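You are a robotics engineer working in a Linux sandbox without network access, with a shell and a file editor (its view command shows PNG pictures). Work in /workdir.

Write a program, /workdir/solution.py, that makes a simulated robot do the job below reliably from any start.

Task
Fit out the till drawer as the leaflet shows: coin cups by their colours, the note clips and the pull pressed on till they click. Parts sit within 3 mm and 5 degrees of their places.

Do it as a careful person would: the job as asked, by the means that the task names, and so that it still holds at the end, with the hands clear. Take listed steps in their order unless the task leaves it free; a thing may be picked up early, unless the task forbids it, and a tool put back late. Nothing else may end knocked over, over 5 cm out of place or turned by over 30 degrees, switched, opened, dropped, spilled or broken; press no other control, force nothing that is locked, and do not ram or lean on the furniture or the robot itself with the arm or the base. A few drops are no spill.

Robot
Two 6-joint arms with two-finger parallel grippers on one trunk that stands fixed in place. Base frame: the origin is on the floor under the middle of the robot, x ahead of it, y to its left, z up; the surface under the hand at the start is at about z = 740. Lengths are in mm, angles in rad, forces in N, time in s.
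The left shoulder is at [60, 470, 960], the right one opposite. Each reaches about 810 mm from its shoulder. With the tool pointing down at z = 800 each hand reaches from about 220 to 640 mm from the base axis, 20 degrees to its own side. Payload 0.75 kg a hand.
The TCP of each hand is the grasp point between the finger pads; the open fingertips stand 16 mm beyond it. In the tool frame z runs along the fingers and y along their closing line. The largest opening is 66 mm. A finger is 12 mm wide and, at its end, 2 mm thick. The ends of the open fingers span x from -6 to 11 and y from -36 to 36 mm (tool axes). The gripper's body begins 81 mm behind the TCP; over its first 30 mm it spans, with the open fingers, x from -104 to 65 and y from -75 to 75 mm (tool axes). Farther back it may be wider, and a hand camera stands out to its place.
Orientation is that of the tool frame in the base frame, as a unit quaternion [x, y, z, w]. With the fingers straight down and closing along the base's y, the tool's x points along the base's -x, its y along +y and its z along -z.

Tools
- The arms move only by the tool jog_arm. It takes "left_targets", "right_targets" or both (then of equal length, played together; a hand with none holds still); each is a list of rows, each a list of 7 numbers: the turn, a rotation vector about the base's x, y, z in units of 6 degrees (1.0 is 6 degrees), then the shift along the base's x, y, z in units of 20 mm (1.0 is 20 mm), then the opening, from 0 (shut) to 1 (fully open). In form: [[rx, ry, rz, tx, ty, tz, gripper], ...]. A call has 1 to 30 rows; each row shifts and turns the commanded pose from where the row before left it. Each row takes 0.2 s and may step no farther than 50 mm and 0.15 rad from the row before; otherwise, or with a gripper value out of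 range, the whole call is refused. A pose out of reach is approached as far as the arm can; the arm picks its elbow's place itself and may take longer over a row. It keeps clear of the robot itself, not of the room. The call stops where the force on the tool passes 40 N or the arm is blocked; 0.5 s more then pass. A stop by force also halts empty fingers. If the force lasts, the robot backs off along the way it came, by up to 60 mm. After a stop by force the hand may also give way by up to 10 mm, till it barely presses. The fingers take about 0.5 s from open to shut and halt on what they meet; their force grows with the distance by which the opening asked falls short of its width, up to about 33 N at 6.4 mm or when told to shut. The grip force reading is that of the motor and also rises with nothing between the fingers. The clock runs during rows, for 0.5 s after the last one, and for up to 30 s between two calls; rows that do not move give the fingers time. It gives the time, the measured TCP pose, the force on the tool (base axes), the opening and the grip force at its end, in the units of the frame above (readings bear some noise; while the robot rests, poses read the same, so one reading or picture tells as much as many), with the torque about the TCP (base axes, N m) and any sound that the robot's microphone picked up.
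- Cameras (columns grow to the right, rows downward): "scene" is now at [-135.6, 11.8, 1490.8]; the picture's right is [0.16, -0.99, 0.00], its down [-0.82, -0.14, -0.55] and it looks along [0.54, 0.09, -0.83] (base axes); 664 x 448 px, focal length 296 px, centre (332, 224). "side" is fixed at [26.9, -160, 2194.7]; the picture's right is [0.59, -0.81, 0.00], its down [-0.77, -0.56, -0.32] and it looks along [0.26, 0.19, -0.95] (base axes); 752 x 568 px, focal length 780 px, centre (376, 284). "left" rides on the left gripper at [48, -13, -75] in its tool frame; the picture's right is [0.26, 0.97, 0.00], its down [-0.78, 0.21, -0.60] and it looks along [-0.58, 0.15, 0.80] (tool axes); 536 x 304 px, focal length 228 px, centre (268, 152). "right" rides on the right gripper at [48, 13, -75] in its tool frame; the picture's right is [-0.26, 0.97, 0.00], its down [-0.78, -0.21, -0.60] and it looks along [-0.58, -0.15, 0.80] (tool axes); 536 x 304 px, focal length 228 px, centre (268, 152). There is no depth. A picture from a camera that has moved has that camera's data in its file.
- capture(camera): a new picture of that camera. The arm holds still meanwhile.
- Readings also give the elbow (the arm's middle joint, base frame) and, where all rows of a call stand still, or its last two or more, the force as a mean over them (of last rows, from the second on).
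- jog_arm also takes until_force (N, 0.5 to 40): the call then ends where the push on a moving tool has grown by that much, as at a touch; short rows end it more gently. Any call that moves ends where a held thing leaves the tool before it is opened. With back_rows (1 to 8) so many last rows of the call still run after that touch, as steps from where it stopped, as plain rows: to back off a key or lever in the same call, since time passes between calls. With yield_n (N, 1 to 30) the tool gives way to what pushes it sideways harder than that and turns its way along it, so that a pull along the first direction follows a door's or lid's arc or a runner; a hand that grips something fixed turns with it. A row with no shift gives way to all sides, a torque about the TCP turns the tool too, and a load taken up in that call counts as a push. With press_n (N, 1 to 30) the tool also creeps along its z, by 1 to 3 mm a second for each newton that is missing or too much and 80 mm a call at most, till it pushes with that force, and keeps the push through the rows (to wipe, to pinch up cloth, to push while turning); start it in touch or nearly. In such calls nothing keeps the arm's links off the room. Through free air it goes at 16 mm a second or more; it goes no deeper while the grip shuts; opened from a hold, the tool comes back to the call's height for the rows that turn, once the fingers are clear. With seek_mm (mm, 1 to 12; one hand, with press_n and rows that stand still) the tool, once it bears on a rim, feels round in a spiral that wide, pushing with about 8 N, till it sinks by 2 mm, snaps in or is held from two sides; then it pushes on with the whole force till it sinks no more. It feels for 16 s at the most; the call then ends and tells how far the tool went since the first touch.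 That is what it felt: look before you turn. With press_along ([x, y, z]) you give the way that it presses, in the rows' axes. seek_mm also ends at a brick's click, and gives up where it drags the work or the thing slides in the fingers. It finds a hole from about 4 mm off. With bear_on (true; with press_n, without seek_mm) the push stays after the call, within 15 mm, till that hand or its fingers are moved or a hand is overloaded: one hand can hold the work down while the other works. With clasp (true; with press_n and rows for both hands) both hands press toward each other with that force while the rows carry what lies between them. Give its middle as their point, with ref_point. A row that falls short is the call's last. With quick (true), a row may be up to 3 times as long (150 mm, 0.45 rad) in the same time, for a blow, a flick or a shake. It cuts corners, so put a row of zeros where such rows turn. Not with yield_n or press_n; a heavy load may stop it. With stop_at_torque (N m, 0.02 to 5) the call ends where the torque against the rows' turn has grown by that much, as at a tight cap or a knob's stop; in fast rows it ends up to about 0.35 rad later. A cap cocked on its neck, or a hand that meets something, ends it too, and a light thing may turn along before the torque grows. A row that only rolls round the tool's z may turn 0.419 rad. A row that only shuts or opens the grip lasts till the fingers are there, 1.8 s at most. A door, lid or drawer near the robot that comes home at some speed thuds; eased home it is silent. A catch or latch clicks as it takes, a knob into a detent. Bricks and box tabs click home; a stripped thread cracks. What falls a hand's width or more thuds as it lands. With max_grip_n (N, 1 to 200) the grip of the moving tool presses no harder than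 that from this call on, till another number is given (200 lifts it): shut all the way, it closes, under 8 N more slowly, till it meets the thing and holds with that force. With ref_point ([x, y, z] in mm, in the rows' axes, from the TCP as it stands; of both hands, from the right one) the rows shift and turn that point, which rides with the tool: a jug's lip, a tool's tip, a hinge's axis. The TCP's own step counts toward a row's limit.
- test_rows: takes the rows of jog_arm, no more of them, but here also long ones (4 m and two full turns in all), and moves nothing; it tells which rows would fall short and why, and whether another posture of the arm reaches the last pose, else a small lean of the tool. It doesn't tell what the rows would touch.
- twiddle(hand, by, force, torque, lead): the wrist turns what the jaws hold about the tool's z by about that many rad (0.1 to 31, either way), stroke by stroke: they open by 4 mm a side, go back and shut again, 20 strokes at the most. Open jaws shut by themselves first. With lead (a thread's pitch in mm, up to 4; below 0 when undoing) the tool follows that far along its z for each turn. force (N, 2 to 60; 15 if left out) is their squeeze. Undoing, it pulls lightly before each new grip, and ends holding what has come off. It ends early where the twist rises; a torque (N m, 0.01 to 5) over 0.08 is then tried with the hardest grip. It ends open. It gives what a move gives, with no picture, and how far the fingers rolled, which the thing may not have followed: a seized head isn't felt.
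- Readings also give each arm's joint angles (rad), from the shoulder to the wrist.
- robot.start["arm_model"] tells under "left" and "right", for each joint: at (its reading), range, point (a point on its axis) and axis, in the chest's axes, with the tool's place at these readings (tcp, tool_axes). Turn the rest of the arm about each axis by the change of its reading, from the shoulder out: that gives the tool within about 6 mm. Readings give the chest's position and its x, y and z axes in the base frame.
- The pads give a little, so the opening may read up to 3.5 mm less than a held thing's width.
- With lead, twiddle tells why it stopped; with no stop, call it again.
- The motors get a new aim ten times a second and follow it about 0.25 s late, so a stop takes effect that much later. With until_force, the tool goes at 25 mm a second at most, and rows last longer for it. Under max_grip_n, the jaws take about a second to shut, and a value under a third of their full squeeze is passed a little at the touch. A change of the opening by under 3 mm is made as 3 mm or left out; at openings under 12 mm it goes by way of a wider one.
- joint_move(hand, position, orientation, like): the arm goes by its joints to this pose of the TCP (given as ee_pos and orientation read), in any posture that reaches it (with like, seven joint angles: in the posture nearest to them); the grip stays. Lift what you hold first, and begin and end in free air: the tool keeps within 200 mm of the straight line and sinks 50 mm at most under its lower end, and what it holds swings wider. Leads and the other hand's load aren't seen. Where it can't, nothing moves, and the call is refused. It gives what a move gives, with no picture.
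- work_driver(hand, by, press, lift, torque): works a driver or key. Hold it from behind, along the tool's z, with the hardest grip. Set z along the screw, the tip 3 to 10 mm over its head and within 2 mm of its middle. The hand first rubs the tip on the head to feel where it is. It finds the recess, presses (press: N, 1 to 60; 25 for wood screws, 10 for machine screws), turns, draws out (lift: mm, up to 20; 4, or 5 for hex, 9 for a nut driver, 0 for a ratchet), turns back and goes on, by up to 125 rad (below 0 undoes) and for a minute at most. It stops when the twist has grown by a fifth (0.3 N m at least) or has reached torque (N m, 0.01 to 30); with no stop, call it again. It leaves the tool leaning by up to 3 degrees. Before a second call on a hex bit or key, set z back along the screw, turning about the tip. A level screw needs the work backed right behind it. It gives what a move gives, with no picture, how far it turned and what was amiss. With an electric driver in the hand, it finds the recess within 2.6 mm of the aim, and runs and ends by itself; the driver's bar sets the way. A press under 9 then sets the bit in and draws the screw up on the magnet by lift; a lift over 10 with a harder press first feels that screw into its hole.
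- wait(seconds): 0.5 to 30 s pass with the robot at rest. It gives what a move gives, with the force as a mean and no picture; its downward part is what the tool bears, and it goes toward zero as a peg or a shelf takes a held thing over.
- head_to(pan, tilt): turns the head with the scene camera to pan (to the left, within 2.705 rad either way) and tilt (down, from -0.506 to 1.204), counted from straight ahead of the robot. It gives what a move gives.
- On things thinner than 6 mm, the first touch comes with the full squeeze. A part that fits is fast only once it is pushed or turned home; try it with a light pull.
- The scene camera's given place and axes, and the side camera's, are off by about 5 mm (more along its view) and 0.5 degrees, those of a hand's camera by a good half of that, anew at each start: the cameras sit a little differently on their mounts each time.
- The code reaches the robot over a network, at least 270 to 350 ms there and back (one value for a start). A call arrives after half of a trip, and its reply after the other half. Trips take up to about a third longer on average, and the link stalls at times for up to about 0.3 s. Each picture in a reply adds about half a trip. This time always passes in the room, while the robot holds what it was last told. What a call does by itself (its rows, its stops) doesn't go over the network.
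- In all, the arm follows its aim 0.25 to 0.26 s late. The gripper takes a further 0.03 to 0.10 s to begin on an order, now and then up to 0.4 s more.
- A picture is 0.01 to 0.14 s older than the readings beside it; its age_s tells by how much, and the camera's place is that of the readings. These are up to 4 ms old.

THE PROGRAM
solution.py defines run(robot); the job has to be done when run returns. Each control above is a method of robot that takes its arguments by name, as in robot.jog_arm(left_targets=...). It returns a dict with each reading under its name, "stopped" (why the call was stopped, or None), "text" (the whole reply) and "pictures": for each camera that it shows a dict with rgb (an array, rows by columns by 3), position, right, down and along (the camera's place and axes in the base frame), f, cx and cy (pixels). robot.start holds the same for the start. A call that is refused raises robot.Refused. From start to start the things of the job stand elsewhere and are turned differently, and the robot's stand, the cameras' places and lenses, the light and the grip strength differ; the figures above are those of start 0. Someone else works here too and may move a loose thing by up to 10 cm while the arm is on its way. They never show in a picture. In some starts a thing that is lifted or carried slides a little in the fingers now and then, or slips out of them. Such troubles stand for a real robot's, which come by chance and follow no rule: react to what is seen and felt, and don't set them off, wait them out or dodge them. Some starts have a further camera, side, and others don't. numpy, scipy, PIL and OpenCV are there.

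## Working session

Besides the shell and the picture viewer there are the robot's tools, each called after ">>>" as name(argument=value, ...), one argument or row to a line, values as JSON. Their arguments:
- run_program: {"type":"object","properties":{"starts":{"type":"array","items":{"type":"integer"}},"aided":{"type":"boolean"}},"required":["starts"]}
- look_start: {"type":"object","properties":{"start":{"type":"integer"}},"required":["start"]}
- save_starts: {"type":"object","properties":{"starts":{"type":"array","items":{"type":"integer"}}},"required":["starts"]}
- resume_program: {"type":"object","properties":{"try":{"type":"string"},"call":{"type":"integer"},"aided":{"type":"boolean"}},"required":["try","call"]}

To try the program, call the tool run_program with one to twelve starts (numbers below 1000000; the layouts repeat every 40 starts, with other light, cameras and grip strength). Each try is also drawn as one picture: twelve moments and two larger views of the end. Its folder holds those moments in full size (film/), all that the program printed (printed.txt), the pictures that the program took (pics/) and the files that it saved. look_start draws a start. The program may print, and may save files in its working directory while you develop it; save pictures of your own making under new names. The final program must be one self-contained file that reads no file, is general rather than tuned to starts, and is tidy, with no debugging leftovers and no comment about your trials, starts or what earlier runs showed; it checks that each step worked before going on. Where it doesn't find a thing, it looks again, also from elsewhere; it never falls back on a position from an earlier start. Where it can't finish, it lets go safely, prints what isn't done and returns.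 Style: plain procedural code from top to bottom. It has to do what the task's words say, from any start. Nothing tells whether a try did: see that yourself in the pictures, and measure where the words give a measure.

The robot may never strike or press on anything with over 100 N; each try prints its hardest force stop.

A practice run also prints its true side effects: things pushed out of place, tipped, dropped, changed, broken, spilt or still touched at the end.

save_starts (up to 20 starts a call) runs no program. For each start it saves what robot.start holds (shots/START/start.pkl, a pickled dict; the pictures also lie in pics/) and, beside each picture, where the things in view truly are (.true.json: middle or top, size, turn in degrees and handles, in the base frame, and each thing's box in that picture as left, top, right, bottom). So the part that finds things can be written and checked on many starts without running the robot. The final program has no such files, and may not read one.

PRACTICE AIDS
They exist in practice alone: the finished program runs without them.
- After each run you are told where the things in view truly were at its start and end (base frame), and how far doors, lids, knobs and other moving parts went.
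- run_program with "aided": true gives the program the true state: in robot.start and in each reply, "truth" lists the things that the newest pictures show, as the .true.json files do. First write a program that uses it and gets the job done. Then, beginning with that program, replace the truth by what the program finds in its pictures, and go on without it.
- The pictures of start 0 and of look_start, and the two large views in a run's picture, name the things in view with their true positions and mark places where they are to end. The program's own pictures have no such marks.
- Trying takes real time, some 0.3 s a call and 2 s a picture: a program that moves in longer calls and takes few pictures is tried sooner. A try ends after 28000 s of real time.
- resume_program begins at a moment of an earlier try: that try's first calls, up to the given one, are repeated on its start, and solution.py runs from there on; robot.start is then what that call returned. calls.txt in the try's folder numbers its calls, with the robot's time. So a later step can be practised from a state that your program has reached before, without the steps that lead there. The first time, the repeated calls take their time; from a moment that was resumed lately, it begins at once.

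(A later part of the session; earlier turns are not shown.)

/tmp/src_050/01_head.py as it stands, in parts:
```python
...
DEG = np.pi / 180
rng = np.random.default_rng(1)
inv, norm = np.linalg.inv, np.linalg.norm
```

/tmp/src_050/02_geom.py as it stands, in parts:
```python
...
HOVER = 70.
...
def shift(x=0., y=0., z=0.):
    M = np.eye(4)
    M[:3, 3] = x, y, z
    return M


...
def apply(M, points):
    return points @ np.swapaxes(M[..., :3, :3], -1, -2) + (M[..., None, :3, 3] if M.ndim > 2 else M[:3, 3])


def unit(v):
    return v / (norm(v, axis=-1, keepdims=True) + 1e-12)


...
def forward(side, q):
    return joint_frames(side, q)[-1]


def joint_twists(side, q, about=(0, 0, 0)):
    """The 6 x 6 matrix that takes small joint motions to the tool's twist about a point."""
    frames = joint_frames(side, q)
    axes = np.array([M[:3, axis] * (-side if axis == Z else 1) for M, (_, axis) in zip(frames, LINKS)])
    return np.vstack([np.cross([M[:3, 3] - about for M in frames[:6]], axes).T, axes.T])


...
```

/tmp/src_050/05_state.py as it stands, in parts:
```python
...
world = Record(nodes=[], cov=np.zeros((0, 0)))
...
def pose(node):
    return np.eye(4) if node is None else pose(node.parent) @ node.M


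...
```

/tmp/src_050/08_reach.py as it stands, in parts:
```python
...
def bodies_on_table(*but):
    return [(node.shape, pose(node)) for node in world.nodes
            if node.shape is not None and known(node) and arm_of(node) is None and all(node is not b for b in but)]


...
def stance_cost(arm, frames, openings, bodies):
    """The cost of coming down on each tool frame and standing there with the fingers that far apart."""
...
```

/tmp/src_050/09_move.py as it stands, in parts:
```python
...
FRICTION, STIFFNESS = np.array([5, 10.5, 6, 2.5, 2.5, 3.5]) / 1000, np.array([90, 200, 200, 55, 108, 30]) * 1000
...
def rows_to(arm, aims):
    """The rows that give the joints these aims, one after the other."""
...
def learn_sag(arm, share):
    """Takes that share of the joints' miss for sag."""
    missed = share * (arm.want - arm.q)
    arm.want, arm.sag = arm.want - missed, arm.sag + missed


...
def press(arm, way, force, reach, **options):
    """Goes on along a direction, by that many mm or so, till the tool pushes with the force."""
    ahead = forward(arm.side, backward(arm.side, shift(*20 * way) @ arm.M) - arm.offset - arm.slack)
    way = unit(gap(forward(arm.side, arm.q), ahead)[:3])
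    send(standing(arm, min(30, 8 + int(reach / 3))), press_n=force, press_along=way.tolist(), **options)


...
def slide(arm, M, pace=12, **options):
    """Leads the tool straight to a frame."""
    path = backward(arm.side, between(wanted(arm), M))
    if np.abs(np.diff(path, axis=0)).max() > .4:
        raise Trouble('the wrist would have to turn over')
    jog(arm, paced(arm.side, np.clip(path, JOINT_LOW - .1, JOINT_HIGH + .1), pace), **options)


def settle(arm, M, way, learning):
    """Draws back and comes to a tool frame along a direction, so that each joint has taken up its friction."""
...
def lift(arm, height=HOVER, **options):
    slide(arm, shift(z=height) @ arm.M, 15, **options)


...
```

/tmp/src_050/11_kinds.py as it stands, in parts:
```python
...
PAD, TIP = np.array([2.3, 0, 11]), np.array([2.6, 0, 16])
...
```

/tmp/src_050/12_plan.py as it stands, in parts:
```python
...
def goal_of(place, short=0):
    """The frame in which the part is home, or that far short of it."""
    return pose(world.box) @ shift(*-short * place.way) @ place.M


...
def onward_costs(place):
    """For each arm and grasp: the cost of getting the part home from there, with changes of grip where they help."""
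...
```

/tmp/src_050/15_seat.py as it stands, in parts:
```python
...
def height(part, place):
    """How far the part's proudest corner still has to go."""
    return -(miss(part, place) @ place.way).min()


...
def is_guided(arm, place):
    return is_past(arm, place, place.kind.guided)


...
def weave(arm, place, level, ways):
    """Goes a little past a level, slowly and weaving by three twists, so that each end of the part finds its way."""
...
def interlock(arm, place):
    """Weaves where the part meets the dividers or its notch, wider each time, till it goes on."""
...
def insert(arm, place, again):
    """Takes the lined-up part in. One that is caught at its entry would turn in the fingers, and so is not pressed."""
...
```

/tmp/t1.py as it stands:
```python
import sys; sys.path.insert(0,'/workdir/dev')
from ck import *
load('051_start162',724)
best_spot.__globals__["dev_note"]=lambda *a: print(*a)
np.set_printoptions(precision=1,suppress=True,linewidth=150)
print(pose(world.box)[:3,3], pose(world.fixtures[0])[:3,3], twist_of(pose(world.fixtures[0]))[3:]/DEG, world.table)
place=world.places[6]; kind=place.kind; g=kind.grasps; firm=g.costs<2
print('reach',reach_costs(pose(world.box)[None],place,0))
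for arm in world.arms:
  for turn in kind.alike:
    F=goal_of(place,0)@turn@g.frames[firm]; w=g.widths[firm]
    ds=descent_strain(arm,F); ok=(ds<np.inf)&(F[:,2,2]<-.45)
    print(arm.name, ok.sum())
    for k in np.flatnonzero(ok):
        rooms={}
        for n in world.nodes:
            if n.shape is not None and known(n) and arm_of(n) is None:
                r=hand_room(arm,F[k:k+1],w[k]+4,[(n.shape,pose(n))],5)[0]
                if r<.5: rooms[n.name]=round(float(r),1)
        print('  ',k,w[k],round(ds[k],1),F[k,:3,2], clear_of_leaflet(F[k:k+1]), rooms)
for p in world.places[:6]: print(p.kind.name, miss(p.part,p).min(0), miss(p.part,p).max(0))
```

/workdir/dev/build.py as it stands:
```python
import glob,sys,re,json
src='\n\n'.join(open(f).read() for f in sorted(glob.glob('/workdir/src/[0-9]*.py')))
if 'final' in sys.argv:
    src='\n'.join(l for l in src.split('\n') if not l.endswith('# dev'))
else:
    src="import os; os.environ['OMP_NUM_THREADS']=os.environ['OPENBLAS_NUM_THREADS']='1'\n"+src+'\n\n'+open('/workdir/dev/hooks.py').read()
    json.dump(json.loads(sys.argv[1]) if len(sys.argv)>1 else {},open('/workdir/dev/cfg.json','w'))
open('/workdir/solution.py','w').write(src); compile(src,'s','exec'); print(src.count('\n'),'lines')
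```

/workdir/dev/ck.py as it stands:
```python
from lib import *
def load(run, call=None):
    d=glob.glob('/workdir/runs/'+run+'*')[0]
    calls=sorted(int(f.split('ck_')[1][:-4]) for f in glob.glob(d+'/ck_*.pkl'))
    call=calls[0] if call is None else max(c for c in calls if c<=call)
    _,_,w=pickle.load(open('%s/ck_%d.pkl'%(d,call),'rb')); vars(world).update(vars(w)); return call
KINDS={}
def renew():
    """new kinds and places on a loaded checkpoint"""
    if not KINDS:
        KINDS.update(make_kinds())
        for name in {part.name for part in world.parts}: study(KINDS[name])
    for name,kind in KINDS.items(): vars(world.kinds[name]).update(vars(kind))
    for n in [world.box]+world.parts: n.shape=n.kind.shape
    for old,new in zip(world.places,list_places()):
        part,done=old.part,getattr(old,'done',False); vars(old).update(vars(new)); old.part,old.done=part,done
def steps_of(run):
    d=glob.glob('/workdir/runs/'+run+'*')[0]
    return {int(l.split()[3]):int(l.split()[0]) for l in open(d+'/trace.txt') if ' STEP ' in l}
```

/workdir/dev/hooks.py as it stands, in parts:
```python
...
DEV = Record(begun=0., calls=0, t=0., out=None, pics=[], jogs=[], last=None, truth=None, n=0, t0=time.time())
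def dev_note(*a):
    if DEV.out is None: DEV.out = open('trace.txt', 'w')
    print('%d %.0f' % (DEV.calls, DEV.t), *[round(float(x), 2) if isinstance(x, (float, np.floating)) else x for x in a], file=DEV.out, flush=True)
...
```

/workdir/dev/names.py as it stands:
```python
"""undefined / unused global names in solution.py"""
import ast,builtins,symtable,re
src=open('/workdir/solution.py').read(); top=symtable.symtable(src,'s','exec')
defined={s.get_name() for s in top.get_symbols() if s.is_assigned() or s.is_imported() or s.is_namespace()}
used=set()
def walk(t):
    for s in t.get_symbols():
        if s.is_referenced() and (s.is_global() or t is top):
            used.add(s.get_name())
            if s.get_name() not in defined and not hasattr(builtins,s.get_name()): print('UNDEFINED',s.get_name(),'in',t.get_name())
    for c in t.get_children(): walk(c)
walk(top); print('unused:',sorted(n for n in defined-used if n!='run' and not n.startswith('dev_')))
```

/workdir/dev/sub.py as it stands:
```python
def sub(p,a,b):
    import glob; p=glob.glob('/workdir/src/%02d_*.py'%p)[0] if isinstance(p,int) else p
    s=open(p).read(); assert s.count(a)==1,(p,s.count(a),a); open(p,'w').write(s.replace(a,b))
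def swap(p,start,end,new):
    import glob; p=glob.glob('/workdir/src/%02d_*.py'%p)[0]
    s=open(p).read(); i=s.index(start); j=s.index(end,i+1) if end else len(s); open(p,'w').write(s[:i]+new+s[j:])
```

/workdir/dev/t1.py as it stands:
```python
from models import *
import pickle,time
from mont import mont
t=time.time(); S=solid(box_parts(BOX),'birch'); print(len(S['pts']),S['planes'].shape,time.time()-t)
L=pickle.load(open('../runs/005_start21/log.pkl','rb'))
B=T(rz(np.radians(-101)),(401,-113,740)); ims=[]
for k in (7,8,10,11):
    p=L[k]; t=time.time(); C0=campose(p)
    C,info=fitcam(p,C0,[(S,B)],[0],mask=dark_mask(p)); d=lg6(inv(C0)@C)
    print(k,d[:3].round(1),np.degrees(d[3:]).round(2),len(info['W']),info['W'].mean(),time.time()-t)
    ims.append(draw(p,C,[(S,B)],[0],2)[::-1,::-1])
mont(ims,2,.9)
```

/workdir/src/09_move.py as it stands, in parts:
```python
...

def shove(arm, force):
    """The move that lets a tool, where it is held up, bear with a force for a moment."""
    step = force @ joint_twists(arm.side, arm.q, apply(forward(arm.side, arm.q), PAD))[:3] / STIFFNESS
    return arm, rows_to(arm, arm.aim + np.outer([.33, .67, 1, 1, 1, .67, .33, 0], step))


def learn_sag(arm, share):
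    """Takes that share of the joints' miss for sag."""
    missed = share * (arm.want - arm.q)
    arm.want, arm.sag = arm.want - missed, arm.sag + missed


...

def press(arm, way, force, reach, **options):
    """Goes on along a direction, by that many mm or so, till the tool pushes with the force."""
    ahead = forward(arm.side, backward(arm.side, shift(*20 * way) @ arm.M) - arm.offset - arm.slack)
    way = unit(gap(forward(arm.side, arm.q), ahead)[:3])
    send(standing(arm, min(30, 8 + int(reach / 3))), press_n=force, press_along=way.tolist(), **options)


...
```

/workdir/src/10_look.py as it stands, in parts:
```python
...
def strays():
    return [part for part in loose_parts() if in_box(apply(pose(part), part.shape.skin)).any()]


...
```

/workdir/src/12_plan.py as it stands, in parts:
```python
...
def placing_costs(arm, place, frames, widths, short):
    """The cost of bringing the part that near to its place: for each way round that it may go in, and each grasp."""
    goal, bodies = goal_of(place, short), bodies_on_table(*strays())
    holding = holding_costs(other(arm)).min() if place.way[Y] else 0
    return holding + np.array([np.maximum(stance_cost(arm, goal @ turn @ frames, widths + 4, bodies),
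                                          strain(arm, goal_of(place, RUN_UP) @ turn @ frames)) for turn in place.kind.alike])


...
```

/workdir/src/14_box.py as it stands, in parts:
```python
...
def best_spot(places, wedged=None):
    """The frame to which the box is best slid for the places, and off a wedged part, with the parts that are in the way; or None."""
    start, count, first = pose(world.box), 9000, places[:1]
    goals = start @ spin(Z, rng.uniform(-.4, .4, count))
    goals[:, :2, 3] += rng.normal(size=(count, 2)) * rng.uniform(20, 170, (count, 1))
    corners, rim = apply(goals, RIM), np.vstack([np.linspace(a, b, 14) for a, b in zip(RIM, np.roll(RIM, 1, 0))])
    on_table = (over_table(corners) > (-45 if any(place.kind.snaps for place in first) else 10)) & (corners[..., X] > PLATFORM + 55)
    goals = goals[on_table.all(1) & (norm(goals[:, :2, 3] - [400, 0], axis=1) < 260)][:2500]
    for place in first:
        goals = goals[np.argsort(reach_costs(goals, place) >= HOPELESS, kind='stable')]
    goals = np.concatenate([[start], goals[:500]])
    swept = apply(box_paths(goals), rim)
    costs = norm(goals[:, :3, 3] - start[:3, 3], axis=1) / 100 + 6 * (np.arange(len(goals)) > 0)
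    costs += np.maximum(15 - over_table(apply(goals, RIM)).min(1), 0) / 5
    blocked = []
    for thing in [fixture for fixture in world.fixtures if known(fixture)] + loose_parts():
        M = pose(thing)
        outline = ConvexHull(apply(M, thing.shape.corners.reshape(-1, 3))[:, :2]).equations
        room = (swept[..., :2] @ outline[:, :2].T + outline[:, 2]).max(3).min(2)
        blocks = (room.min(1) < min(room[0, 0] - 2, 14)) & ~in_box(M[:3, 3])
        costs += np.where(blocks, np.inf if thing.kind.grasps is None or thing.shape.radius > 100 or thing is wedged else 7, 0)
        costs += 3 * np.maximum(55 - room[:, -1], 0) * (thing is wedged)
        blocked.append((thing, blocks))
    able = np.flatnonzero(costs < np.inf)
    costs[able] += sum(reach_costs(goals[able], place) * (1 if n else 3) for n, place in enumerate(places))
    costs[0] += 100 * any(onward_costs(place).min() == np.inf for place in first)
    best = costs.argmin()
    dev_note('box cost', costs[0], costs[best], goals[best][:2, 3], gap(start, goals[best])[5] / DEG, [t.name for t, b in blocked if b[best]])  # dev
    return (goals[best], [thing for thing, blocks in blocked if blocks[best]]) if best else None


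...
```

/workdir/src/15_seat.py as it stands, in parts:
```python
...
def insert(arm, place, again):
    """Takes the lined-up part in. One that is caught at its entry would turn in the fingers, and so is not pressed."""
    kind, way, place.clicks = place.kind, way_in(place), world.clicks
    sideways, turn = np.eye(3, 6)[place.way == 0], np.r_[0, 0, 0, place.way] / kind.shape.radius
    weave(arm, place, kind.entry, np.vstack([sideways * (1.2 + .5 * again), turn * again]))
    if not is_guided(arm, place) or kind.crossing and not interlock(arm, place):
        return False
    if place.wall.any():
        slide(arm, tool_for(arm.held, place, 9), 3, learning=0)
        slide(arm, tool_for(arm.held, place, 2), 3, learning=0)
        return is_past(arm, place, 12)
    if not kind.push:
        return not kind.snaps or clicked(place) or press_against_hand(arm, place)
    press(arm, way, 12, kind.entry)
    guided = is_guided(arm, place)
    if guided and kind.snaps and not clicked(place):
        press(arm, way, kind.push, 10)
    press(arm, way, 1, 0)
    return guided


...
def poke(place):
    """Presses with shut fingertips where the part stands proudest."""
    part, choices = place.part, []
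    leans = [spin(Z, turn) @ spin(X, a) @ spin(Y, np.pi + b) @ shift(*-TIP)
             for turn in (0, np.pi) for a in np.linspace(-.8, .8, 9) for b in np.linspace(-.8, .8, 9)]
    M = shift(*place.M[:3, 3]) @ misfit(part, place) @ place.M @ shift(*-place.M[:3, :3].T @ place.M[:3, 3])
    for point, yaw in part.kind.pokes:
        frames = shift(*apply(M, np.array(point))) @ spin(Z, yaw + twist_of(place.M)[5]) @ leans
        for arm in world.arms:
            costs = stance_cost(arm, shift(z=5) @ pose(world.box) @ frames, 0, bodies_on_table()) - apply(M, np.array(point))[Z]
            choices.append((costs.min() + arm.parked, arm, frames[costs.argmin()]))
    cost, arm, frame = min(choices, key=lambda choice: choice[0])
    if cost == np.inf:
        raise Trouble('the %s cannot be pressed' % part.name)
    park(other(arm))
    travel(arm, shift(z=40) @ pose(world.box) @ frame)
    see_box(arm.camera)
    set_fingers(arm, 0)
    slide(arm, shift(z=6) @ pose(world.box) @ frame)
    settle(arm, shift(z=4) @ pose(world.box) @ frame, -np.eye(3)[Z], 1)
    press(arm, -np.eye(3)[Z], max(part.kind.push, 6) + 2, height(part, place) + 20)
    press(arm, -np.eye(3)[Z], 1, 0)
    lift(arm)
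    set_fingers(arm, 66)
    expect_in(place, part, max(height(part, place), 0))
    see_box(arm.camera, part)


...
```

View /workdir/v/m.png

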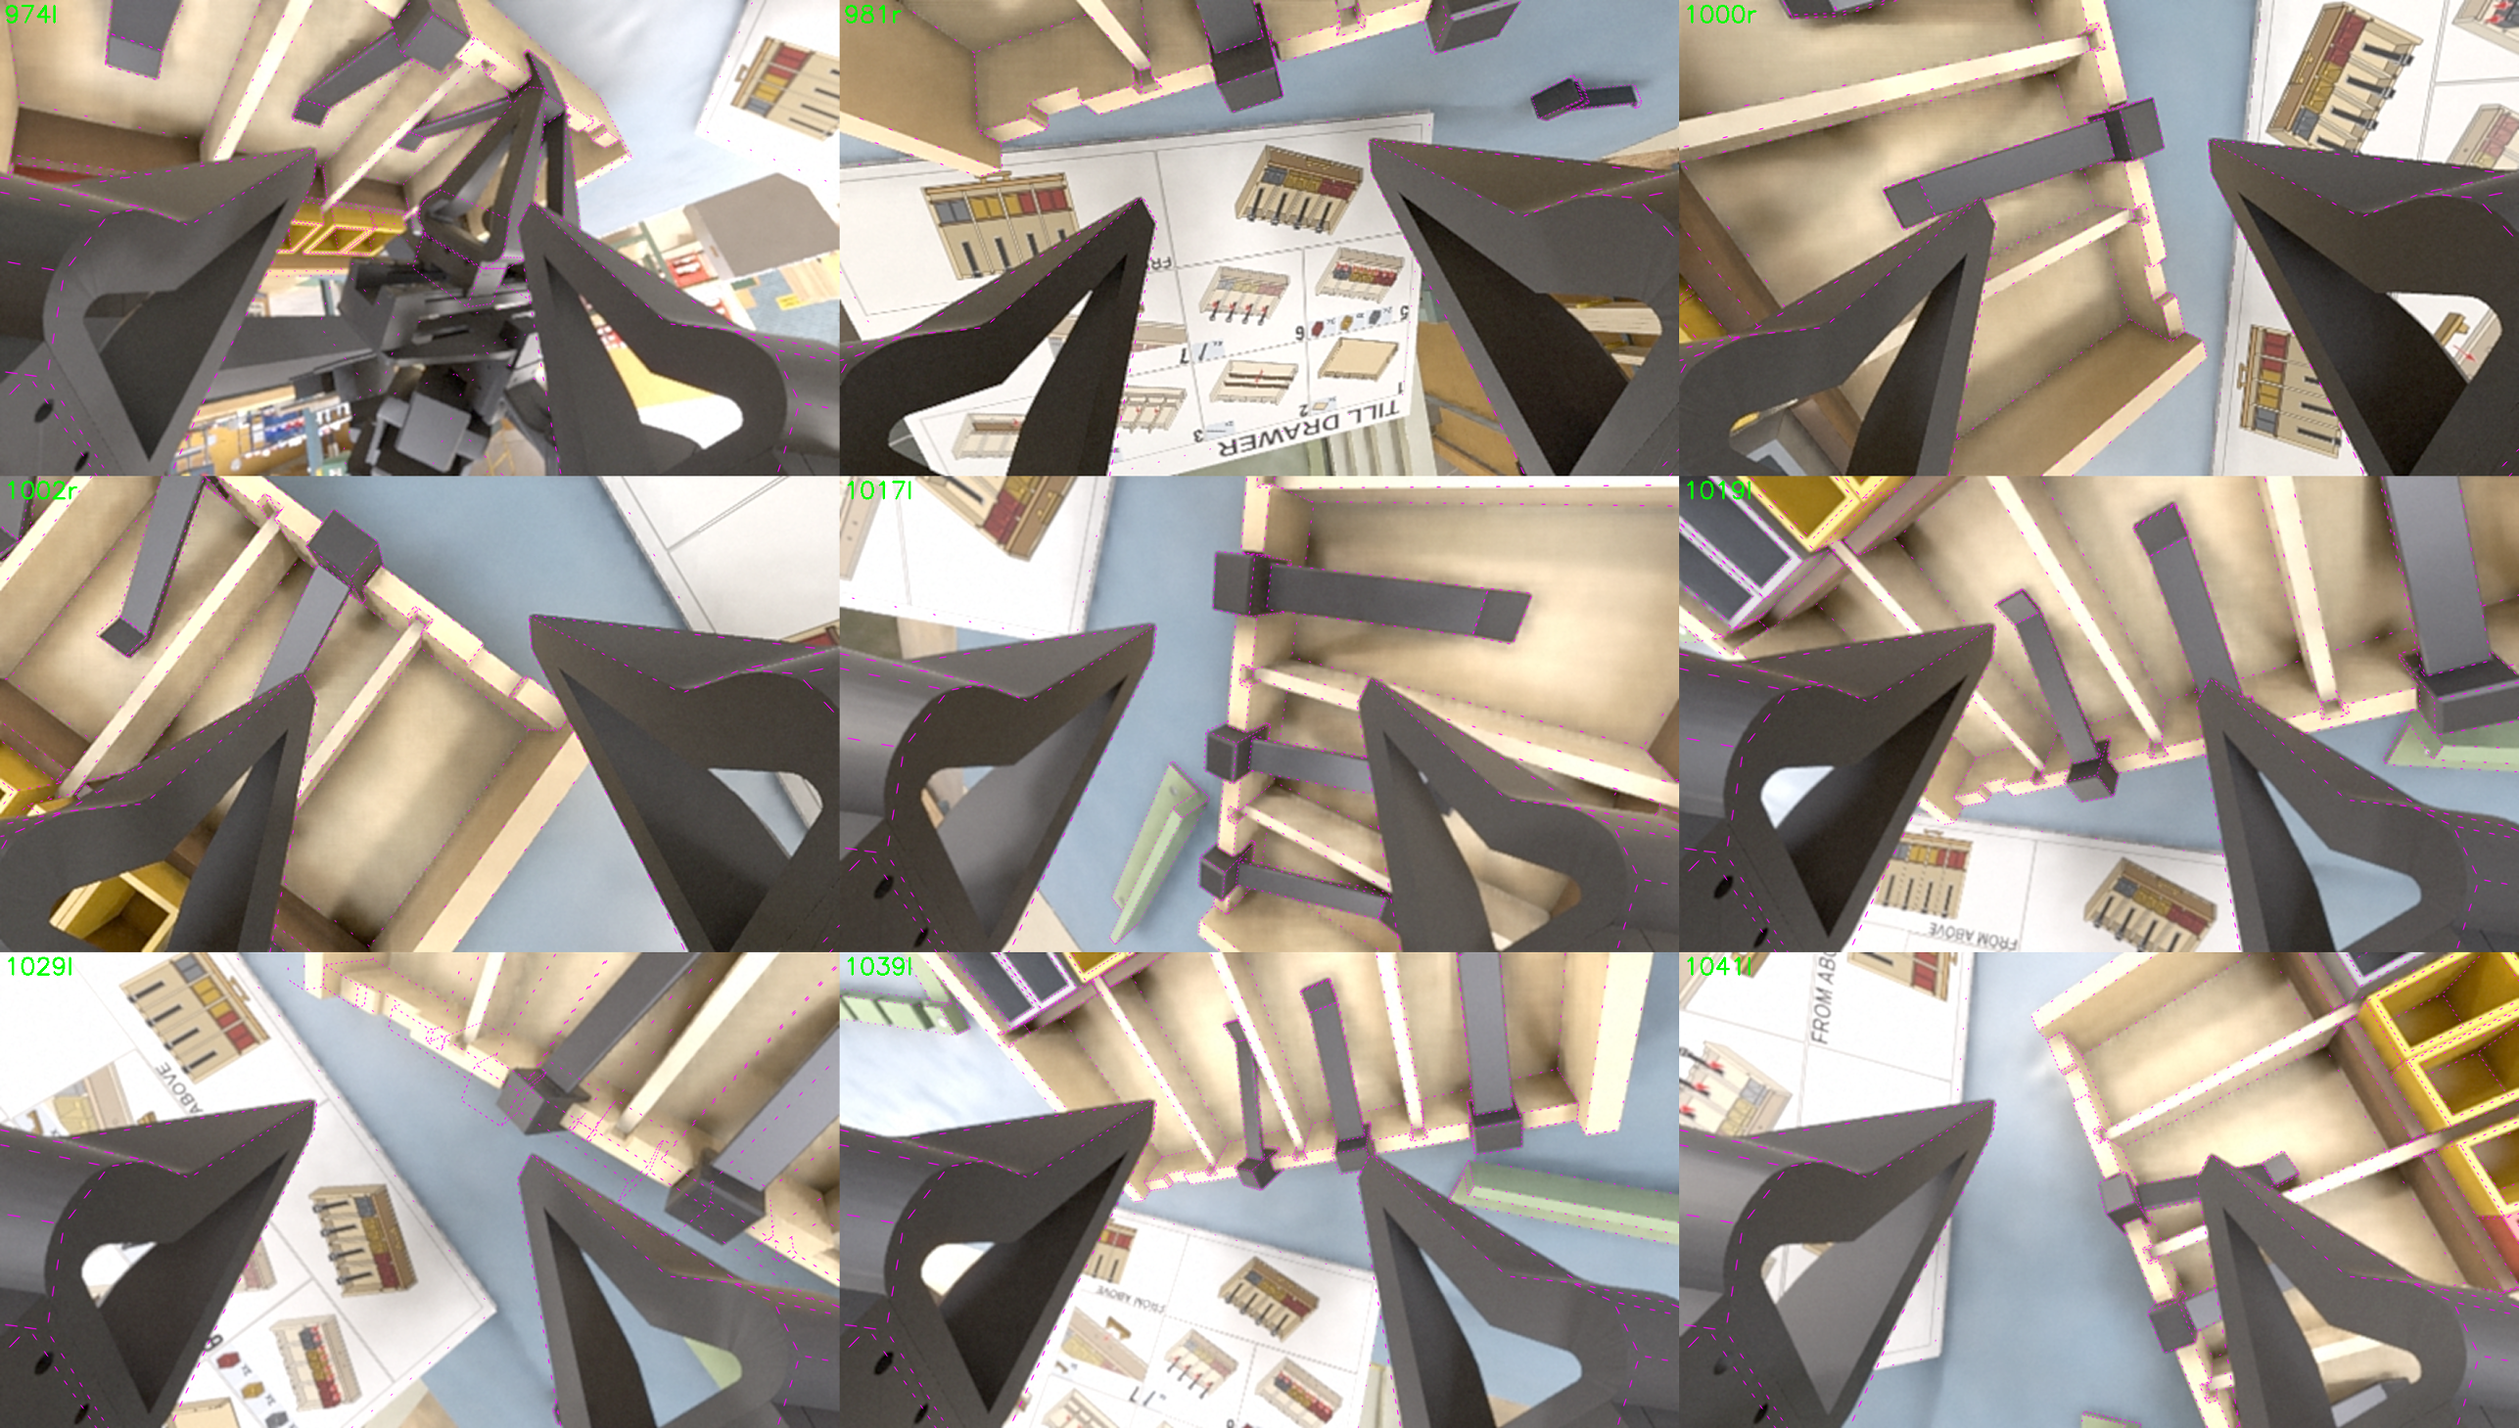

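```bash
cd /workdir/dev && for r in 048 050 051; do python3 st.py $r 14 15 16 17; done 2>/dev/null | python3 -c "
import sys,re,collections
C=collections.Counter()
for l in sys.stdin:
    t=re.split(r' a\d ',l)[-1]
    C[re.sub(r'\[\d+\]','',re.sub(r'-?\d+/-?\d+','h',t)).strip()]+=1
for k,v in C.most_common(): print(v,k)
"; cat > /tmp/t2.py <<'E'
import sys; sys.path.insert(0,'/workdir/dev')
from ck import *
np.set_printoptions(precision=2,suppress=True,linewidth=150)
for side,q in [(1,[42,57,55,-9,25,71]),(1,[38,52,63,11,27,55]),(1,[30,30,80,0,60,0]),(1,[0,10,100,0,70,0])]:
    q=np.array(q)*DEG; M=forward(side,q); J=joint_twists(side,q,apply(M,PAD))[:3]; C=J/STIFFNESS@J.T
    d=np.array([0,0,-1.]); print(M[:3,3], 'aim per N',C@d, 'force for straight aim',unit(inv(C)@d))
E
python3 /tmp/t2.py; grep -h "pressed" ../runs/051_start1*/trace.txt | grep -v truth | python3 -c "
import sys,re
import numpy as np
F=[eval(l[l.index('['):]) for l in sys.stdin if '[' in l]; F=np.array(F); F=F[F[:,2]>10]; print(len(F)); print(np.round(np.hypot(F[:,0],F[:,1])/F[:,2],1))"
```

```text
95 h h *snap R(h)
14 h *snap h R(h)
6 h h R(h) *snap R(h)
6 h h h *snap R(h)
2 h h h h *snap R(h)
1 h h *snap h R(h)
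1 153 17 @1079 SLID3 !no way to take a note! NUDGE [-4. 86. 0.] 45.0 c !the fingers met something on the! !no way to take a note! NUDGE [-15. 65. 0.] 66.0 c !no way to take a note! NUDGE [-30. 77. 0.] 45.0 c !no way to take a note! NUDGE [-3. 86. 0.] 66.0 c !no way to take a note! !the note clip can be neither! c !no way to take a note! u u u u c !no way to take a note! !the note clip can be neither! c !no way to take a note! !the note clip can be neither! c !no way to take a note! !the note clip can be neither! c !no way to take a note! !the note clip can be neither! u c !no way to take a note! !the note clip can be neither! c !no way to take a note! !the note clip can be neither! c !no way to take a note! !the note clip can be neither! c !no way to take a note! !the note clip can be neither! c !no way to take a note! !the note clip can be neither! c !no way to take a note! !the note clip can be neither!
1 h h h R(h) *snap R(h)
1 h h h R(h) *snap !the box is not where it! R(h)
1 h h R(h) R(h) *snap R(h)
[588.12  12.24 815.98] aim per N [-0.95  0.89 -3.56] force for straight aim [ 0.67 -0.58 -0.47]
[576.22  44.73 815.13] aim per N [-1.03  0.79 -3.23] force for straight aim [ 0.65 -0.55 -0.52]
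[508.74 210.92 890.76] aim per N [-0.66  0.38 -1.85] force for straight aim [ 0.56 -0.32 -0.77]
[452.65 470.   942.8 ] aim per N [-0.49  0.   -1.15] force for straight aim [ 0.47  0.   -0.88]
92
[0.9 0.9 0.7 0.1 0.6 0.9 0.9 0.5 0.8 0.5 0.3 0.2 0.6 1.  1.1 0.6 1.  0.6
 0.6 0.4 0.5 0.4 1.1 0.1 0.8 0.7 0.2 0.3 0.9 0.9 0.9 0.2 0.8 0.3 0.5 0.6
 0.3 0.6 1.  0.8 0.4 0.7 0.3 1.  0.9 0.6 0.1 0.3 0.8 1.1 0.9 1.1 0.7 0.6
 0.6 0.2 0.5 0.9 1.  1.  0.8 0.7 0.5 0.3 0.6 1.  1.1 1.2 1.  0.6 1.  0.2
 0.4 0.7 1.2 0.8 0.8 0.7 0.7 0.3 0.4 0.9 1.  0.8 0.6 0.8 0.3 0.6 0.3 1.
 1.  0.8]
```

```bash
cd /workdir/dev && python3 - <<'E'
from sub import *
swap(9, 'def shove(arm, force):', 'def learn_sag(', '''def pad_levers(arm):
    return joint_twists(arm.side, arm.q, apply(forward(arm.side, arm.q), PAD))[:3]


def shove(arm, force):
    """The move that lets a tool, where it is held up, bear with a force for a moment."""
    step = force @ pad_levers(arm) / STIFFNESS
    return arm, rows_to(arm, arm.aim + np.outer([.33, .67, 1, 1, 1, .67, .33, 0], step))


def bearing(arm, way):
    """The direction in which the soft arm must be led, where its tool is held up, to bear straight along the way."""
    return unit(pad_levers(arm) @ (way @ pad_levers(arm) / STIFFNESS))


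''')
sub(9, 'def press(arm, way, force, reach, **options):', 'def press(arm, way, force, reach):')
sub(9, 'press_along=way.tolist(), **options)', 'press_along=way.tolist())')
swap(15, '''    weave(arm, place, kind.entry, np.vstack([sideways''', '''    if place.wall.any():''', '''    for level in (kind.entry, kind.entry - 5):
        weave(arm, place, level, np.vstack([sideways * (1.2 + .5 * again), turn * again]))
        guided = is_guided(arm, place)
        if guided or height(arm.held, place) > kind.entry - 3:
            break
    if not guided or kind.crossing and not interlock(arm, place):
        return False
''')
sub(15, '''    press(arm, way, 12, kind.entry)
    guided = is_guided''', '''    way = bearing(arm, way) if kind.snaps else way
    press(arm, way, 12, kind.entry)
    guided = is_guided''')
sub(15, '''        press(arm, way, kind.push, 10)
''', '''        press(arm, way, kind.push, 10)
        dev_note('pushed', DEV.last.get(arm.name + '_wrist_force'))  # dev
''')
sub(15, '''    press(arm, -np.eye(3)[Z], max(part.kind.push, 6) + 2, height(part, place) + 20)
    press(arm, -np.eye(3)[Z], 1, 0)
''', '''    way = bearing(arm, place.way) if part.kind.snaps else place.way
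    press(arm, way, max(part.kind.push, 6) + 2, height(part, place) + 20)
    dev_note('pushed', DEV.last.get(arm.name + '_wrist_force'))  # dev
    press(arm, way, 1, 0)
''')
sub(15, 'settle(arm, shift(z=4) @ pose(world.box) @ frame, -np.eye(3)[Z], 1)', 'settle(arm, shift(z=4) @ pose(world.box) @ frame, place.way, 1)')
sub(12, '''    goal, bodies = goal_of(place, short), bodies_on_table(*strays())
''', '''    filled = [earlier for earlier in world.places if earlier.done]
    bodies = bodies_on_table(*strays(), *(earlier.part for earlier in filled)) + [(earlier.kind.shape, goal_of(earlier)) for earlier in filled]
''')
sub(12, 'stance_cost(arm, goal @ turn @ frames, widths + 4, bodies),', 'stance_cost(arm, goal_of(place, short) @ turn @ frames, widths + 4, bodies),')
sub(14, '''    costs[0] += 100 * any(onward_costs(place).min() == np.inf for place in first)
''', '''    for place in first:
        costs[0] += 100 * (onward_costs(place).min() == np.inf)
        costs[1:] += 15 * max(place.box_tries - 1, 0) * rng.random(len(goals) - 1)
''')
E
grep -n "lift(.*=\|def lift" ../src/*.py; cat >> /tmp/t1.py <<'E'
print('onward', onward_costs(place).min())
E
cd /workdir && python3 dev/build.py '{"limit":500,"fails":1,"steps":[14,15,16,17]}' && python3 /tmp/t1.py | tail -1; cd dev; python3 names.py
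```

```text
../src/09_move.py:157:def lift(arm, height=HOVER, **options):
2790 lines
onward 3.417016945706205
unused: ['glob', 'sys']
```

```bash
cd /workdir/dev && python3 - <<'E'
from sub import *
sub(9, '''def lift(arm, height=HOVER, **options):
    slide(arm, shift(z=height) @ arm.M, 15, **options)''', '''def lift(arm, height=HOVER):
    slide(arm, shift(z=height) @ arm.M, 15)''')
E
cd /workdir && python3 dev/build.py '{"limit":500,"fails":1,"steps":[14,15,16,17]}'
```

```text
2790 lines
```

>>> run_program(
  starts=[160,163,169,170,171,172],
  aided=true,
)

```text
start 160: the program ran to its end; ended at 926 s after 428 calls; force stops 1, the hardest at 40 N; side effects: none; picture: runs/052_start160/film.png
truly, at the start (base frame, mm): till drawer box middle [541.0, -10.0, 767.0], turned -89.0 degrees; long divider middle [445.0, -248.0, 757.0], turned -5.0 degrees; long divider middle [441.0, -286.0, 757.0], turned -5.0 degrees; short divider middle [438.0, -324.0, 757.0], turned -5.0 degrees; short divider middle [434.0, -362.0, 757.0], turned -5.0 degrees; short divider middle [430.0, -400.0, 757.0], turned -5.0 degrees; oak front middle [449.0, -205.0, 767.0], turned 175.0 degrees; coin cup middle [412.0, 365.0, 760.0], turned -59.0 degrees; coin cup middle [412.0, 497.0, 760.0], turned 122.0 degrees; coin cup middle [333.0, 151.0, 760.0], turned -86.0 degrees; coin cup middle [351.0, 301.0, 760.0], turned -64.0 degrees; coin cup middle [493.0, 420.0, 760.0], turned -150.0 degrees; coin cup middle [331.0, 374.0, 760.0], turned 58.0 degrees; coin cup middle [360.0, 232.0, 760.0], turned -104.0 degrees; coin cup middle [452.0, 216.0, 760.0], turned -107.0 degrees; brass pull middle [346.0, 53.0, 748.0], turned -91.0 degrees
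truly, at the end (base frame, mm): till drawer box middle [406.0, -8.0, 767.0], turned -97.0 degrees; long divider middle [445.0, -248.0, 757.0], turned -5.0 degrees; long divider middle [441.0, -286.0, 757.0], turned -5.0 degrees; short divider middle [438.0, -324.0, 757.0], turned -5.0 degrees; short divider middle [434.0, -362.0, 757.0], turned -5.0 degrees; short divider middle [430.0, -400.0, 757.0], turned -5.0 degrees; oak front middle [449.0, -205.0, 767.0], turned 175.0 degrees; coin cup middle [412.0, 365.0, 760.0], turned -59.0 degrees; coin cup middle [412.0, 497.0, 760.0], turned 122.0 degrees; coin cup middle [469.0, 294.0, 760.0], turned -47.0 degrees; coin cup middle [351.0, 301.0, 760.0], turned -64.0 degrees; coin cup middle [493.0, 420.0, 760.0], turned -150.0 degrees; coin cup middle [331.0, 374.0, 760.0], turned 58.0 degrees; coin cup middle [360.0, 232.0, 760.0], turned -104.0 degrees; coin cup middle [452.0, 216.0, 760.0], turned -107.0 degrees; brass pull middle [556.0, 352.0, 748.0], turned 43.0 degrees
SURVEY t=149 b 4 d 6 d 6 d? 6 d? 7 d? 7 f 4 c 4 c 2 c 3 c 4 c 2 c 1 c 3 c 3 p 4 unknown: []
14:304 15:614 16:823 17:920

start 163: the program ran to its end; ended at 622 s after 299 calls; force stops 0; side effects: none; picture: runs/052_start163/film.png
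truly, at the start (base frame, mm): till drawer box middle [554.0, 1.0, 767.0], turned -96.0 degrees; long divider middle [448.0, -268.0, 757.0], turned 0.0 degrees; long divider middle [448.0, -306.0, 757.0], turned 0.0 degrees; short divider middle [447.0, -344.0, 757.0], turned 0.0 degrees; short divider middle [447.0, -382.0, 757.0], turned 0.0 degrees; short divider middle [447.0, -420.0, 757.0], turned 0.0 degrees; oak front middle [448.0, -225.0, 767.0], turned 180.0 degrees; coin cup middle [397.0, 355.0, 760.0], turned -71.0 degrees; coin cup middle [391.0, 446.0, 760.0], turned 164.0 degrees; coin cup middle [440.0, 203.0, 760.0], turned -94.0 degrees; coin cup middle [310.0, 312.0, 760.0], turned -79.0 degrees; coin cup middle [398.0, 516.0, 760.0], turned -101.0 degrees; coin cup middle [316.0, 421.0, 760.0], turned -135.0 degrees; coin cup middle [308.0, 136.0, 760.0], turned -145.0 degrees; coin cup middle [389.0, 283.0, 760.0], turned -118.0 degrees; brass pull middle [303.0, -11.0, 748.0], turned -84.0 degrees
truly, at the end (base frame, mm): till drawer box middle [397.0, -6.0, 767.0], turned -82.0 degrees; long divider middle [448.0, -268.0, 757.0], turned 0.0 degrees; long divider middle [448.0, -306.0, 757.0], turned 0.0 degrees; short divider middle [447.0, -344.0, 757.0], turned 0.0 degrees; short divider middle [447.0, -382.0, 757.0], turned 0.0 degrees; short divider middle [447.0, -420.0, 757.0], turned 0.0 degrees; oak front middle [448.0, -225.0, 767.0], turned 180.0 degrees; coin cup middle [397.0, 355.0, 760.0], turned -71.0 degrees; coin cup middle [391.0, 446.0, 760.0], turned 164.0 degrees; coin cup middle [440.0, 203.0, 760.0], turned -94.0 degrees; coin cup middle [310.0, 312.0, 760.0], turned -79.0 degrees; coin cup middle [398.0,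 516.0, 760.0], turned -101.0 degrees; coin cup middle [316.0, 421.0, 760.0], turned -135.0 degrees; coin cup middle [338.0, 228.0, 760.0], turned 107.0 degrees; coin cup middle [389.0, 283.0, 760.0], turned -118.0 degrees; brass pull middle [480.0, 339.0, 748.0], turned 55.0 degrees
SURVEY t=145 b 6 d 4 d 3 d? 3 d 2 d 2 f 4 c 7 c 8 c 6 c 7 c 9 c? 8 c 6 c 7 p 5 unknown: []
14:310 15:420 16:526 17:616

start 169: the program ran to its end; ended at 624 s after 303 calls; force stops 0; side effects: none; picture: runs/052_start169/film.png
truly, at the start (base frame, mm): till drawer box middle [499.0, -26.0, 767.0], turned -87.0 degrees; long divider middle [454.0, -291.0, 757.0], turned 3.0 degrees; long divider middle [456.0, -329.0, 757.0], turned 3.0 degrees; short divider middle [458.0, -367.0, 757.0], turned 3.0 degrees; short divider middle [460.0, -405.0, 757.0], turned 3.0 degrees; short divider middle [462.0, -443.0, 757.0], turned 3.0 degrees; oak front middle [452.0, -248.0, 767.0], turned -177.0 degrees; coin cup middle [474.0, 201.0, 760.0], turned -109.0 degrees; coin cup middle [302.0, 374.0, 760.0], turned 113.0 degrees; coin cup middle [375.0, 168.0, 760.0], turned 5.0 degrees; coin cup middle [393.0, 301.0, 760.0], turned 92.0 degrees; coin cup middle [414.0, 486.0, 760.0], turned 179.0 degrees; coin cup middle [298.0, 269.0, 760.0], turned -92.0 degrees; coin cup middle [292.0, 160.0, 760.0], turned -4.0 degrees; coin cup middle [376.0, 247.0, 760.0], turned -87.0 degrees; brass pull middle [299.0, 72.0, 748.0], turned -71.0 degrees
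truly, at the end (base frame, mm): till drawer box middle [389.0, -26.0, 767.0], turned -75.0 degrees; long divider middle [454.0, -291.0, 757.0], turned 3.0 degrees; long divider middle [456.0, -329.0, 757.0], turned 3.0 degrees; short divider middle [458.0, -367.0, 757.0], turned 3.0 degrees; short divider middle [460.0, -405.0, 757.0], turned 3.0 degrees; short divider middle [462.0, -443.0, 757.0], turned 3.0 degrees; oak front middle [452.0, -248.0, 767.0], turned -177.0 degrees; coin cup middle [474.0, 201.0, 760.0], turned -109.0 degrees; coin cup middle [302.0, 374.0, 760.0], turned 113.0 degrees; coin cup middle [352.0, 428.0, 760.0], turned 26.0 degrees; coin cup middle [393.0, 301.0, 760.0], turned 92.0 degrees; coin cup middle [414.0, 486.0, 760.0], turned 179.0 degrees; coin cup middle [298.0, 269.0, 760.0], turned -92.0 degrees; coin cup middle [292.0, 160.0, 760.0], turned -4.0 degrees; coin cup middle [376.0, 247.0, 760.0], turned -87.0 degrees; brass pull middle [517.0, 472.0, 748.0], turned 46.0 degrees
SURVEY t=139 b 4 d 3 d 4 d 3 d? 4 d? 4 f 3 c 4 c 4 c 4 c 4 c 4 c 4 c 4 c 4 p 4 unknown: []
14:344 15:406 16:500 17:608

start 170: the program ran to its end; ended at 579 s after 279 calls; force stops 0; side effects: none; picture: runs/052_start170/film.png
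truly, at the start (base frame, mm): till drawer box middle [481.0, -107.0, 767.0], turned -16.0 degrees; long divider middle [390.0, -330.0, 757.0], turned -5.0 degrees; long divider middle [386.0, -368.0, 757.0], turned -5.0 degrees; short divider middle [383.0, -406.0, 757.0], turned -5.0 degrees; short divider middle [395.0, -445.0, 757.0], turned -5.0 degrees; short divider middle [376.0, -481.0, 757.0], turned -5.0 degrees; oak front middle [394.0, -287.0, 767.0], turned 175.0 degrees; coin cup middle [392.0, 320.0, 760.0], turned -120.0 degrees; coin cup middle [320.0, 463.0, 760.0], turned 90.0 degrees; coin cup middle [454.0, 95.0, 760.0], turned 17.0 degrees; coin cup middle [383.0, 112.0, 760.0], turned -122.0 degrees; coin cup middle [396.0, 425.0, 760.0], turned 75.0 degrees; coin cup middle [308.0, 223.0, 760.0], turned -64.0 degrees; coin cup middle [282.0, 132.0, 760.0], turned -134.0 degrees; coin cup middle [424.0, 208.0, 760.0], turned -112.0 degrees; brass pull middle [274.0, 30.0, 748.0], turned -76.0 degrees
truly, at the end (base frame, mm): till drawer box middle [405.0, -71.0, 767.0], turned -27.0 degrees; long divider middle [390.0, -330.0, 757.0], turned -5.0 degrees; long divider middle [386.0, -368.0, 757.0], turned -5.0 degrees; short divider middle [383.0, -406.0, 757.0], turned -5.0 degrees; short divider middle [395.0, -445.0, 757.0], turned -5.0 degrees; short divider middle [376.0, -481.0, 757.0], turned -5.0 degrees; oak front middle [394.0, -287.0, 767.0], turned 175.0 degrees; coin cup middle [392.0, 320.0, 760.0], turned -120.0 degrees; coin cup middle [320.0, 463.0, 760.0], turned 90.0 degrees; coin cup middle [454.0, 95.0, 760.0], turned 17.0 degrees; coin cup middle [383.0, 112.0, 760.0], turned -122.0 degrees; coin cup middle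 [396.0, 425.0, 760.0], turned 75.0 degrees; coin cup middle [308.0, 223.0, 760.0], turned -64.0 degrees; coin cup middle [282.0, 132.0, 760.0], turned -134.0 degrees; coin cup middle [424.0, 208.0, 760.0], turned -112.0 degrees; brass pull middle [596.0, -395.0, 748.0], turned -146.0 degrees
SURVEY t=128 b 2 d 2 d 3 d? 2 d? 3 d? 3 f 1 c 2 c 1 c 2 c 2 c 2 c 1 c 1 c 1 p 2 unknown: []
14:292 15:357 16:438 17:573

start 171: the program ran to its end; ended at 828 s after 380 calls; force stops 0; side effects: none; picture: runs/052_start171/film.png
truly, at the start (base frame, mm): till drawer box middle [550.0, 66.0, 767.0], turned -80.0 degrees; long divider middle [499.0, -188.0, 757.0], turned 6.0 degrees; long divider middle [503.0, -226.0, 757.0], turned 6.0 degrees; short divider middle [508.0, -264.0, 757.0], turned 6.0 degrees; short divider middle [512.0, -302.0, 757.0], turned 6.0 degrees; short divider middle [516.0, -339.0, 757.0], turned 6.0 degrees; oak front middle [494.0, -146.0, 767.0], turned -174.0 degrees; coin cup middle [371.0, 400.0, 760.0], turned -163.0 degrees; coin cup middle [318.0, 584.0, 760.0], turned -76.0 degrees; coin cup middle [370.0, 275.0, 760.0], turned -100.0 degrees; coin cup middle [287.0, 356.0, 760.0], turned -86.0 degrees; coin cup middle [428.0, 531.0, 760.0], turned -12.0 degrees; coin cup middle [301.0, 489.0, 760.0], turned -149.0 degrees; coin cup middle [298.0, 243.0, 760.0], turned -20.0 degrees; coin cup middle [364.0, 331.0, 760.0], turned -86.0 degrees; brass pull middle [340.0, 144.0, 748.0], turned -69.0 degrees
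truly, at the end (base frame, mm): till drawer box middle [432.0, 59.0, 767.0], turned -74.0 degrees; long divider middle [499.0, -188.0, 757.0], turned 6.0 degrees; long divider middle [503.0, -226.0, 757.0], turned 6.0 degrees; short divider middle [508.0, -264.0, 757.0], turned 6.0 degrees; short divider middle [512.0, -302.0, 757.0], turned 6.0 degrees; short divider middle [516.0, -339.0, 757.0], turned 6.0 degrees; oak front middle [494.0, -146.0, 767.0], turned -174.0 degrees; coin cup middle [371.0, 400.0, 760.0], turned -163.0 degrees; coin cup middle [318.0, 584.0, 760.0], turned -76.0 degrees; coin cup middle [370.0, 275.0, 760.0], turned -100.0 degrees; coin cup middle [287.0, 356.0, 760.0], turned -86.0 degrees; coin cup middle [428.0, 531.0, 760.0], turned -12.0 degrees; coin cup middle [301.0, 489.0, 760.0], turned -149.0 degrees; coin cup middle [298.0, 243.0, 760.0], turned -20.0 degrees; coin cup middle [364.0, 331.0, 760.0], turned -86.0 degrees; brass pull middle [484.0, 443.0, 748.0], turned -25.0 degrees
SURVEY t=157 b 2 d 3 d 3 d? 4 d? 3 d? 4 f? 2 c 1 c 1 c 1 c 1 c 1 c 2 c 1 c 1 p 2 unknown: []
14:296 15:420 16:682 17:822

start 172: the program ran to its end; ended at 652 s after 306 calls; force stops 0; side effects: none; picture: runs/052_start172/film.png
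truly, at the start (base frame, mm): till drawer box middle [492.0, -15.0, 767.0], turned -70.0 degrees; long divider middle [397.0, -262.0, 757.0], turned -3.0 degrees; long divider middle [395.0, -300.0, 757.0], turned -3.0 degrees; short divider middle [393.0, -338.0, 757.0], turned -3.0 degrees; short divider middle [374.0, -375.0, 757.0], turned -3.0 degrees; short divider middle [388.0, -414.0, 757.0], turned -3.0 degrees; oak front middle [400.0, -219.0, 767.0], turned 177.0 degrees; coin cup middle [346.0, 313.0, 760.0], turned 114.0 degrees; coin cup middle [305.0, 420.0, 760.0], turned -76.0 degrees; coin cup middle [381.0, 233.0, 760.0], turned -95.0 degrees; coin cup middle [303.0, 225.0, 760.0], turned -180.0 degrees; coin cup middle [453.0, 528.0, 760.0], turned 143.0 degrees; coin cup middle [267.0, 337.0, 760.0], turned -121.0 degrees; coin cup middle [272.0, 103.0, 760.0], turned 157.0 degrees; coin cup middle [416.0, 327.0, 760.0], turned -6.0 degrees; brass pull middle [259.0, -28.0, 748.0], turned -73.0 degrees
truly, at the end (base frame, mm): till drawer box middle [398.0, 40.0, 767.0], turned -65.0 degrees; long divider middle [397.0, -262.0, 757.0], turned -3.0 degrees; long divider middle [395.0, -300.0, 757.0], turned -3.0 degrees; short divider middle [393.0, -338.0, 757.0], turned -3.0 degrees; short divider middle [374.0, -375.0, 757.0], turned -3.0 degrees; short divider middle [388.0, -414.0, 757.0], turned -3.0 degrees; oak front middle [400.0, -219.0, 767.0], turned 177.0 degrees; coin cup middle [346.0, 313.0, 760.0], turned 114.0 degrees; coin cup middle [305.0, 420.0, 760.0], turned -76.0 degrees; coin cup middle [381.0, 233.0, 760.0], turned -95.0 degrees; coin cup middle [303.0, 225.0, 760.0], turned -180.0 degrees; coin cup middle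 [453.0, 528.0, 760.0], turned 143.0 degrees; coin cup middle [267.0, 337.0, 760.0], turned -121.0 degrees; coin cup middle [413.0, 438.0, 760.0], turned 148.0 degrees; coin cup middle [416.0, 327.0, 760.0], turned -6.0 degrees; brass pull middle [259.0, -28.0, 748.0], turned -73.0 degrees
SURVEY t=144 b 3 d 4 d 4 d? 4 d? 3 d? 4 f 4 c 4 c 3 c 3 c 2 c 4 c 3 c 3 c 4 p 3 unknown: []
14:302 15:428 16:550 17:641
```

```bash
cd /workdir/dev && python3 st.py 052 14 15 16 17 | cut -c1-260; grep -h "pushed" ../runs/052_*/trace.txt | cut -d' ' -f4- | tr '\n' ' '; grep -h "reply" ../runs/052_*/trace.txt | grep -v "None {'heard': 'snap'}" | cut -c1-220 | head
```

```text
160 14 @116 L20 a1 2/3 *snap -6/-2 R(-0/-0)
160 15 @143 L2.7 R16.4 a2 3/3 1/3 R(-1/8) u u c R16.4 R16.4 a3 6/7 2/2 *snap -0/2 R(-0/0)
160 16 @285 L2.7 R16.4 R16.4 L20 R16.4 a2 3/4 -1/1 R(-2/1) *snap R(-0/0)
160 17 @382 L16.4 R16.4 a2 3/3 *snap -0/1 R(-1/-0)
163 14 @111 L16.4 a1 5/5 -0/-0 -3/-0 *snap R(-0/1)
163 15 @145 L16.4 R2.7 L16.4 a2 1/1 *snap -1/0 R(-1/1)
163 16 @200 L2.7 R16.4 a5 1/1 -4/-1 *snap R(-0/-0)
163 17 @251 L16.4 R16.4 a2 1/1 -2/-0 *snap R(-1/0)
169 14 @127 L16.4 a2 1/2 -0/1 *snap R(-0/1)
169 15 @168 L16.4 a2 2/2 -0/1 *snap R(-1/-0)
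169 16 @199 L2.7 R20 a3 3/3 -3/-1 *snap R(-0/-0)
169 17 @245 L16.4 R16.4 a2 3/4 -2/1 *snap R(0/0)
170 14 @110 L16.4 a1 2/3 -1/2 *snap R(-1/0)
170 15 @138 L16.4 a3 3/3 *snap -1/1 R(-1/-0)
170 16 @175 L16.4 R20 a1 1/2 -3/-3 *snap R(-0/-0)
170 17 @216 [216]!no way to take a note! [220]!the note clip can be neither! c L2.7 R20 a3 5/5 -2/-2 -4/-2 *snap R(-0/1)
171 14 @97 L16.4 a3 1/1 *snap -2/1 R(-1/0)
171 15 @136 L16.4 R2.7 L16.4 a2 2/2 -3/-0 *snap R(-1/-0)
171 16 @193 [202]!the fingers met something on the! L2.7 R20=0.0 [223]!the fingers did not close on! R2.7 L16.4=0.0 [251]!the fingers did not close on! L16.4 a4 4/5 4/5 3/3 -3/-0 R(-2/1) *snap R(-0/1)
171 17 @310 L16.4 R20 a2 3/4 0/3 R(-1/-0) R(-1/-0) *snap R(-1/1)
172 14 @110 L16.4 a3 2/2 -2/-1 *snap R(-1/0)
172 15 @142 L16.4 R2.7 L16.4 a1 2/2 -2/-1 *snap R(-1/0)
172 16 @203 L16.4 R2.7 L16.4 a2 2/2 -2/0 *snap R(-1/-0)
172 17 @259 L2.7 R20 a2 2/2 -6/-3 *snap R(-0/1)
[-0.1, -0.4, 0.0] [1.8, -3.5, 31.8] [-2.1, -4.8, 31.8] [-6.7, -3.9, 34.5] [2.0, -1.0, 32.0] [2.0, -1.8, 29.3] [2.8, -0.6, 30.3] [1.7, 0.4, 34.3] [-0.3, 2.9, 31.8] [-0.9, -0.3, 30.6] [4.7, 1.1, 31.5] [1.8, 0.5, 32.9] [-3.4, -4.1, 31.5] [-3.2, -4.8, 29.9] [2.9, 1.3, 32.2] [-1.1, 2.8, 31.7] [-4.6, 4.2, 33.4] [-5.2, -3.1, 28.1] [-1.8, -3.6, 29.5] [-4.8, -3.8, 30.0] [4.6, -2.3, 34.2] [0.1, 1.9, 34.3] [-0.7, 1.7, 31.4] [-2.9, -1.9, 30.6] 181 388   reply jog_arm stopped in row 9 (right hand): the force on the tool passed its limit at 40 N (the readings are from after the stop); the commanded pose is now the measured one {'stopped in row 9 (right hand)': '
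350 770   reply jog_arm None {'right hand out of reach, approached as far as the arm can': "row 1 (row 1: the arm can't take that pose from this posture; short by 0.0 mm and 0.052 rad)"}
```

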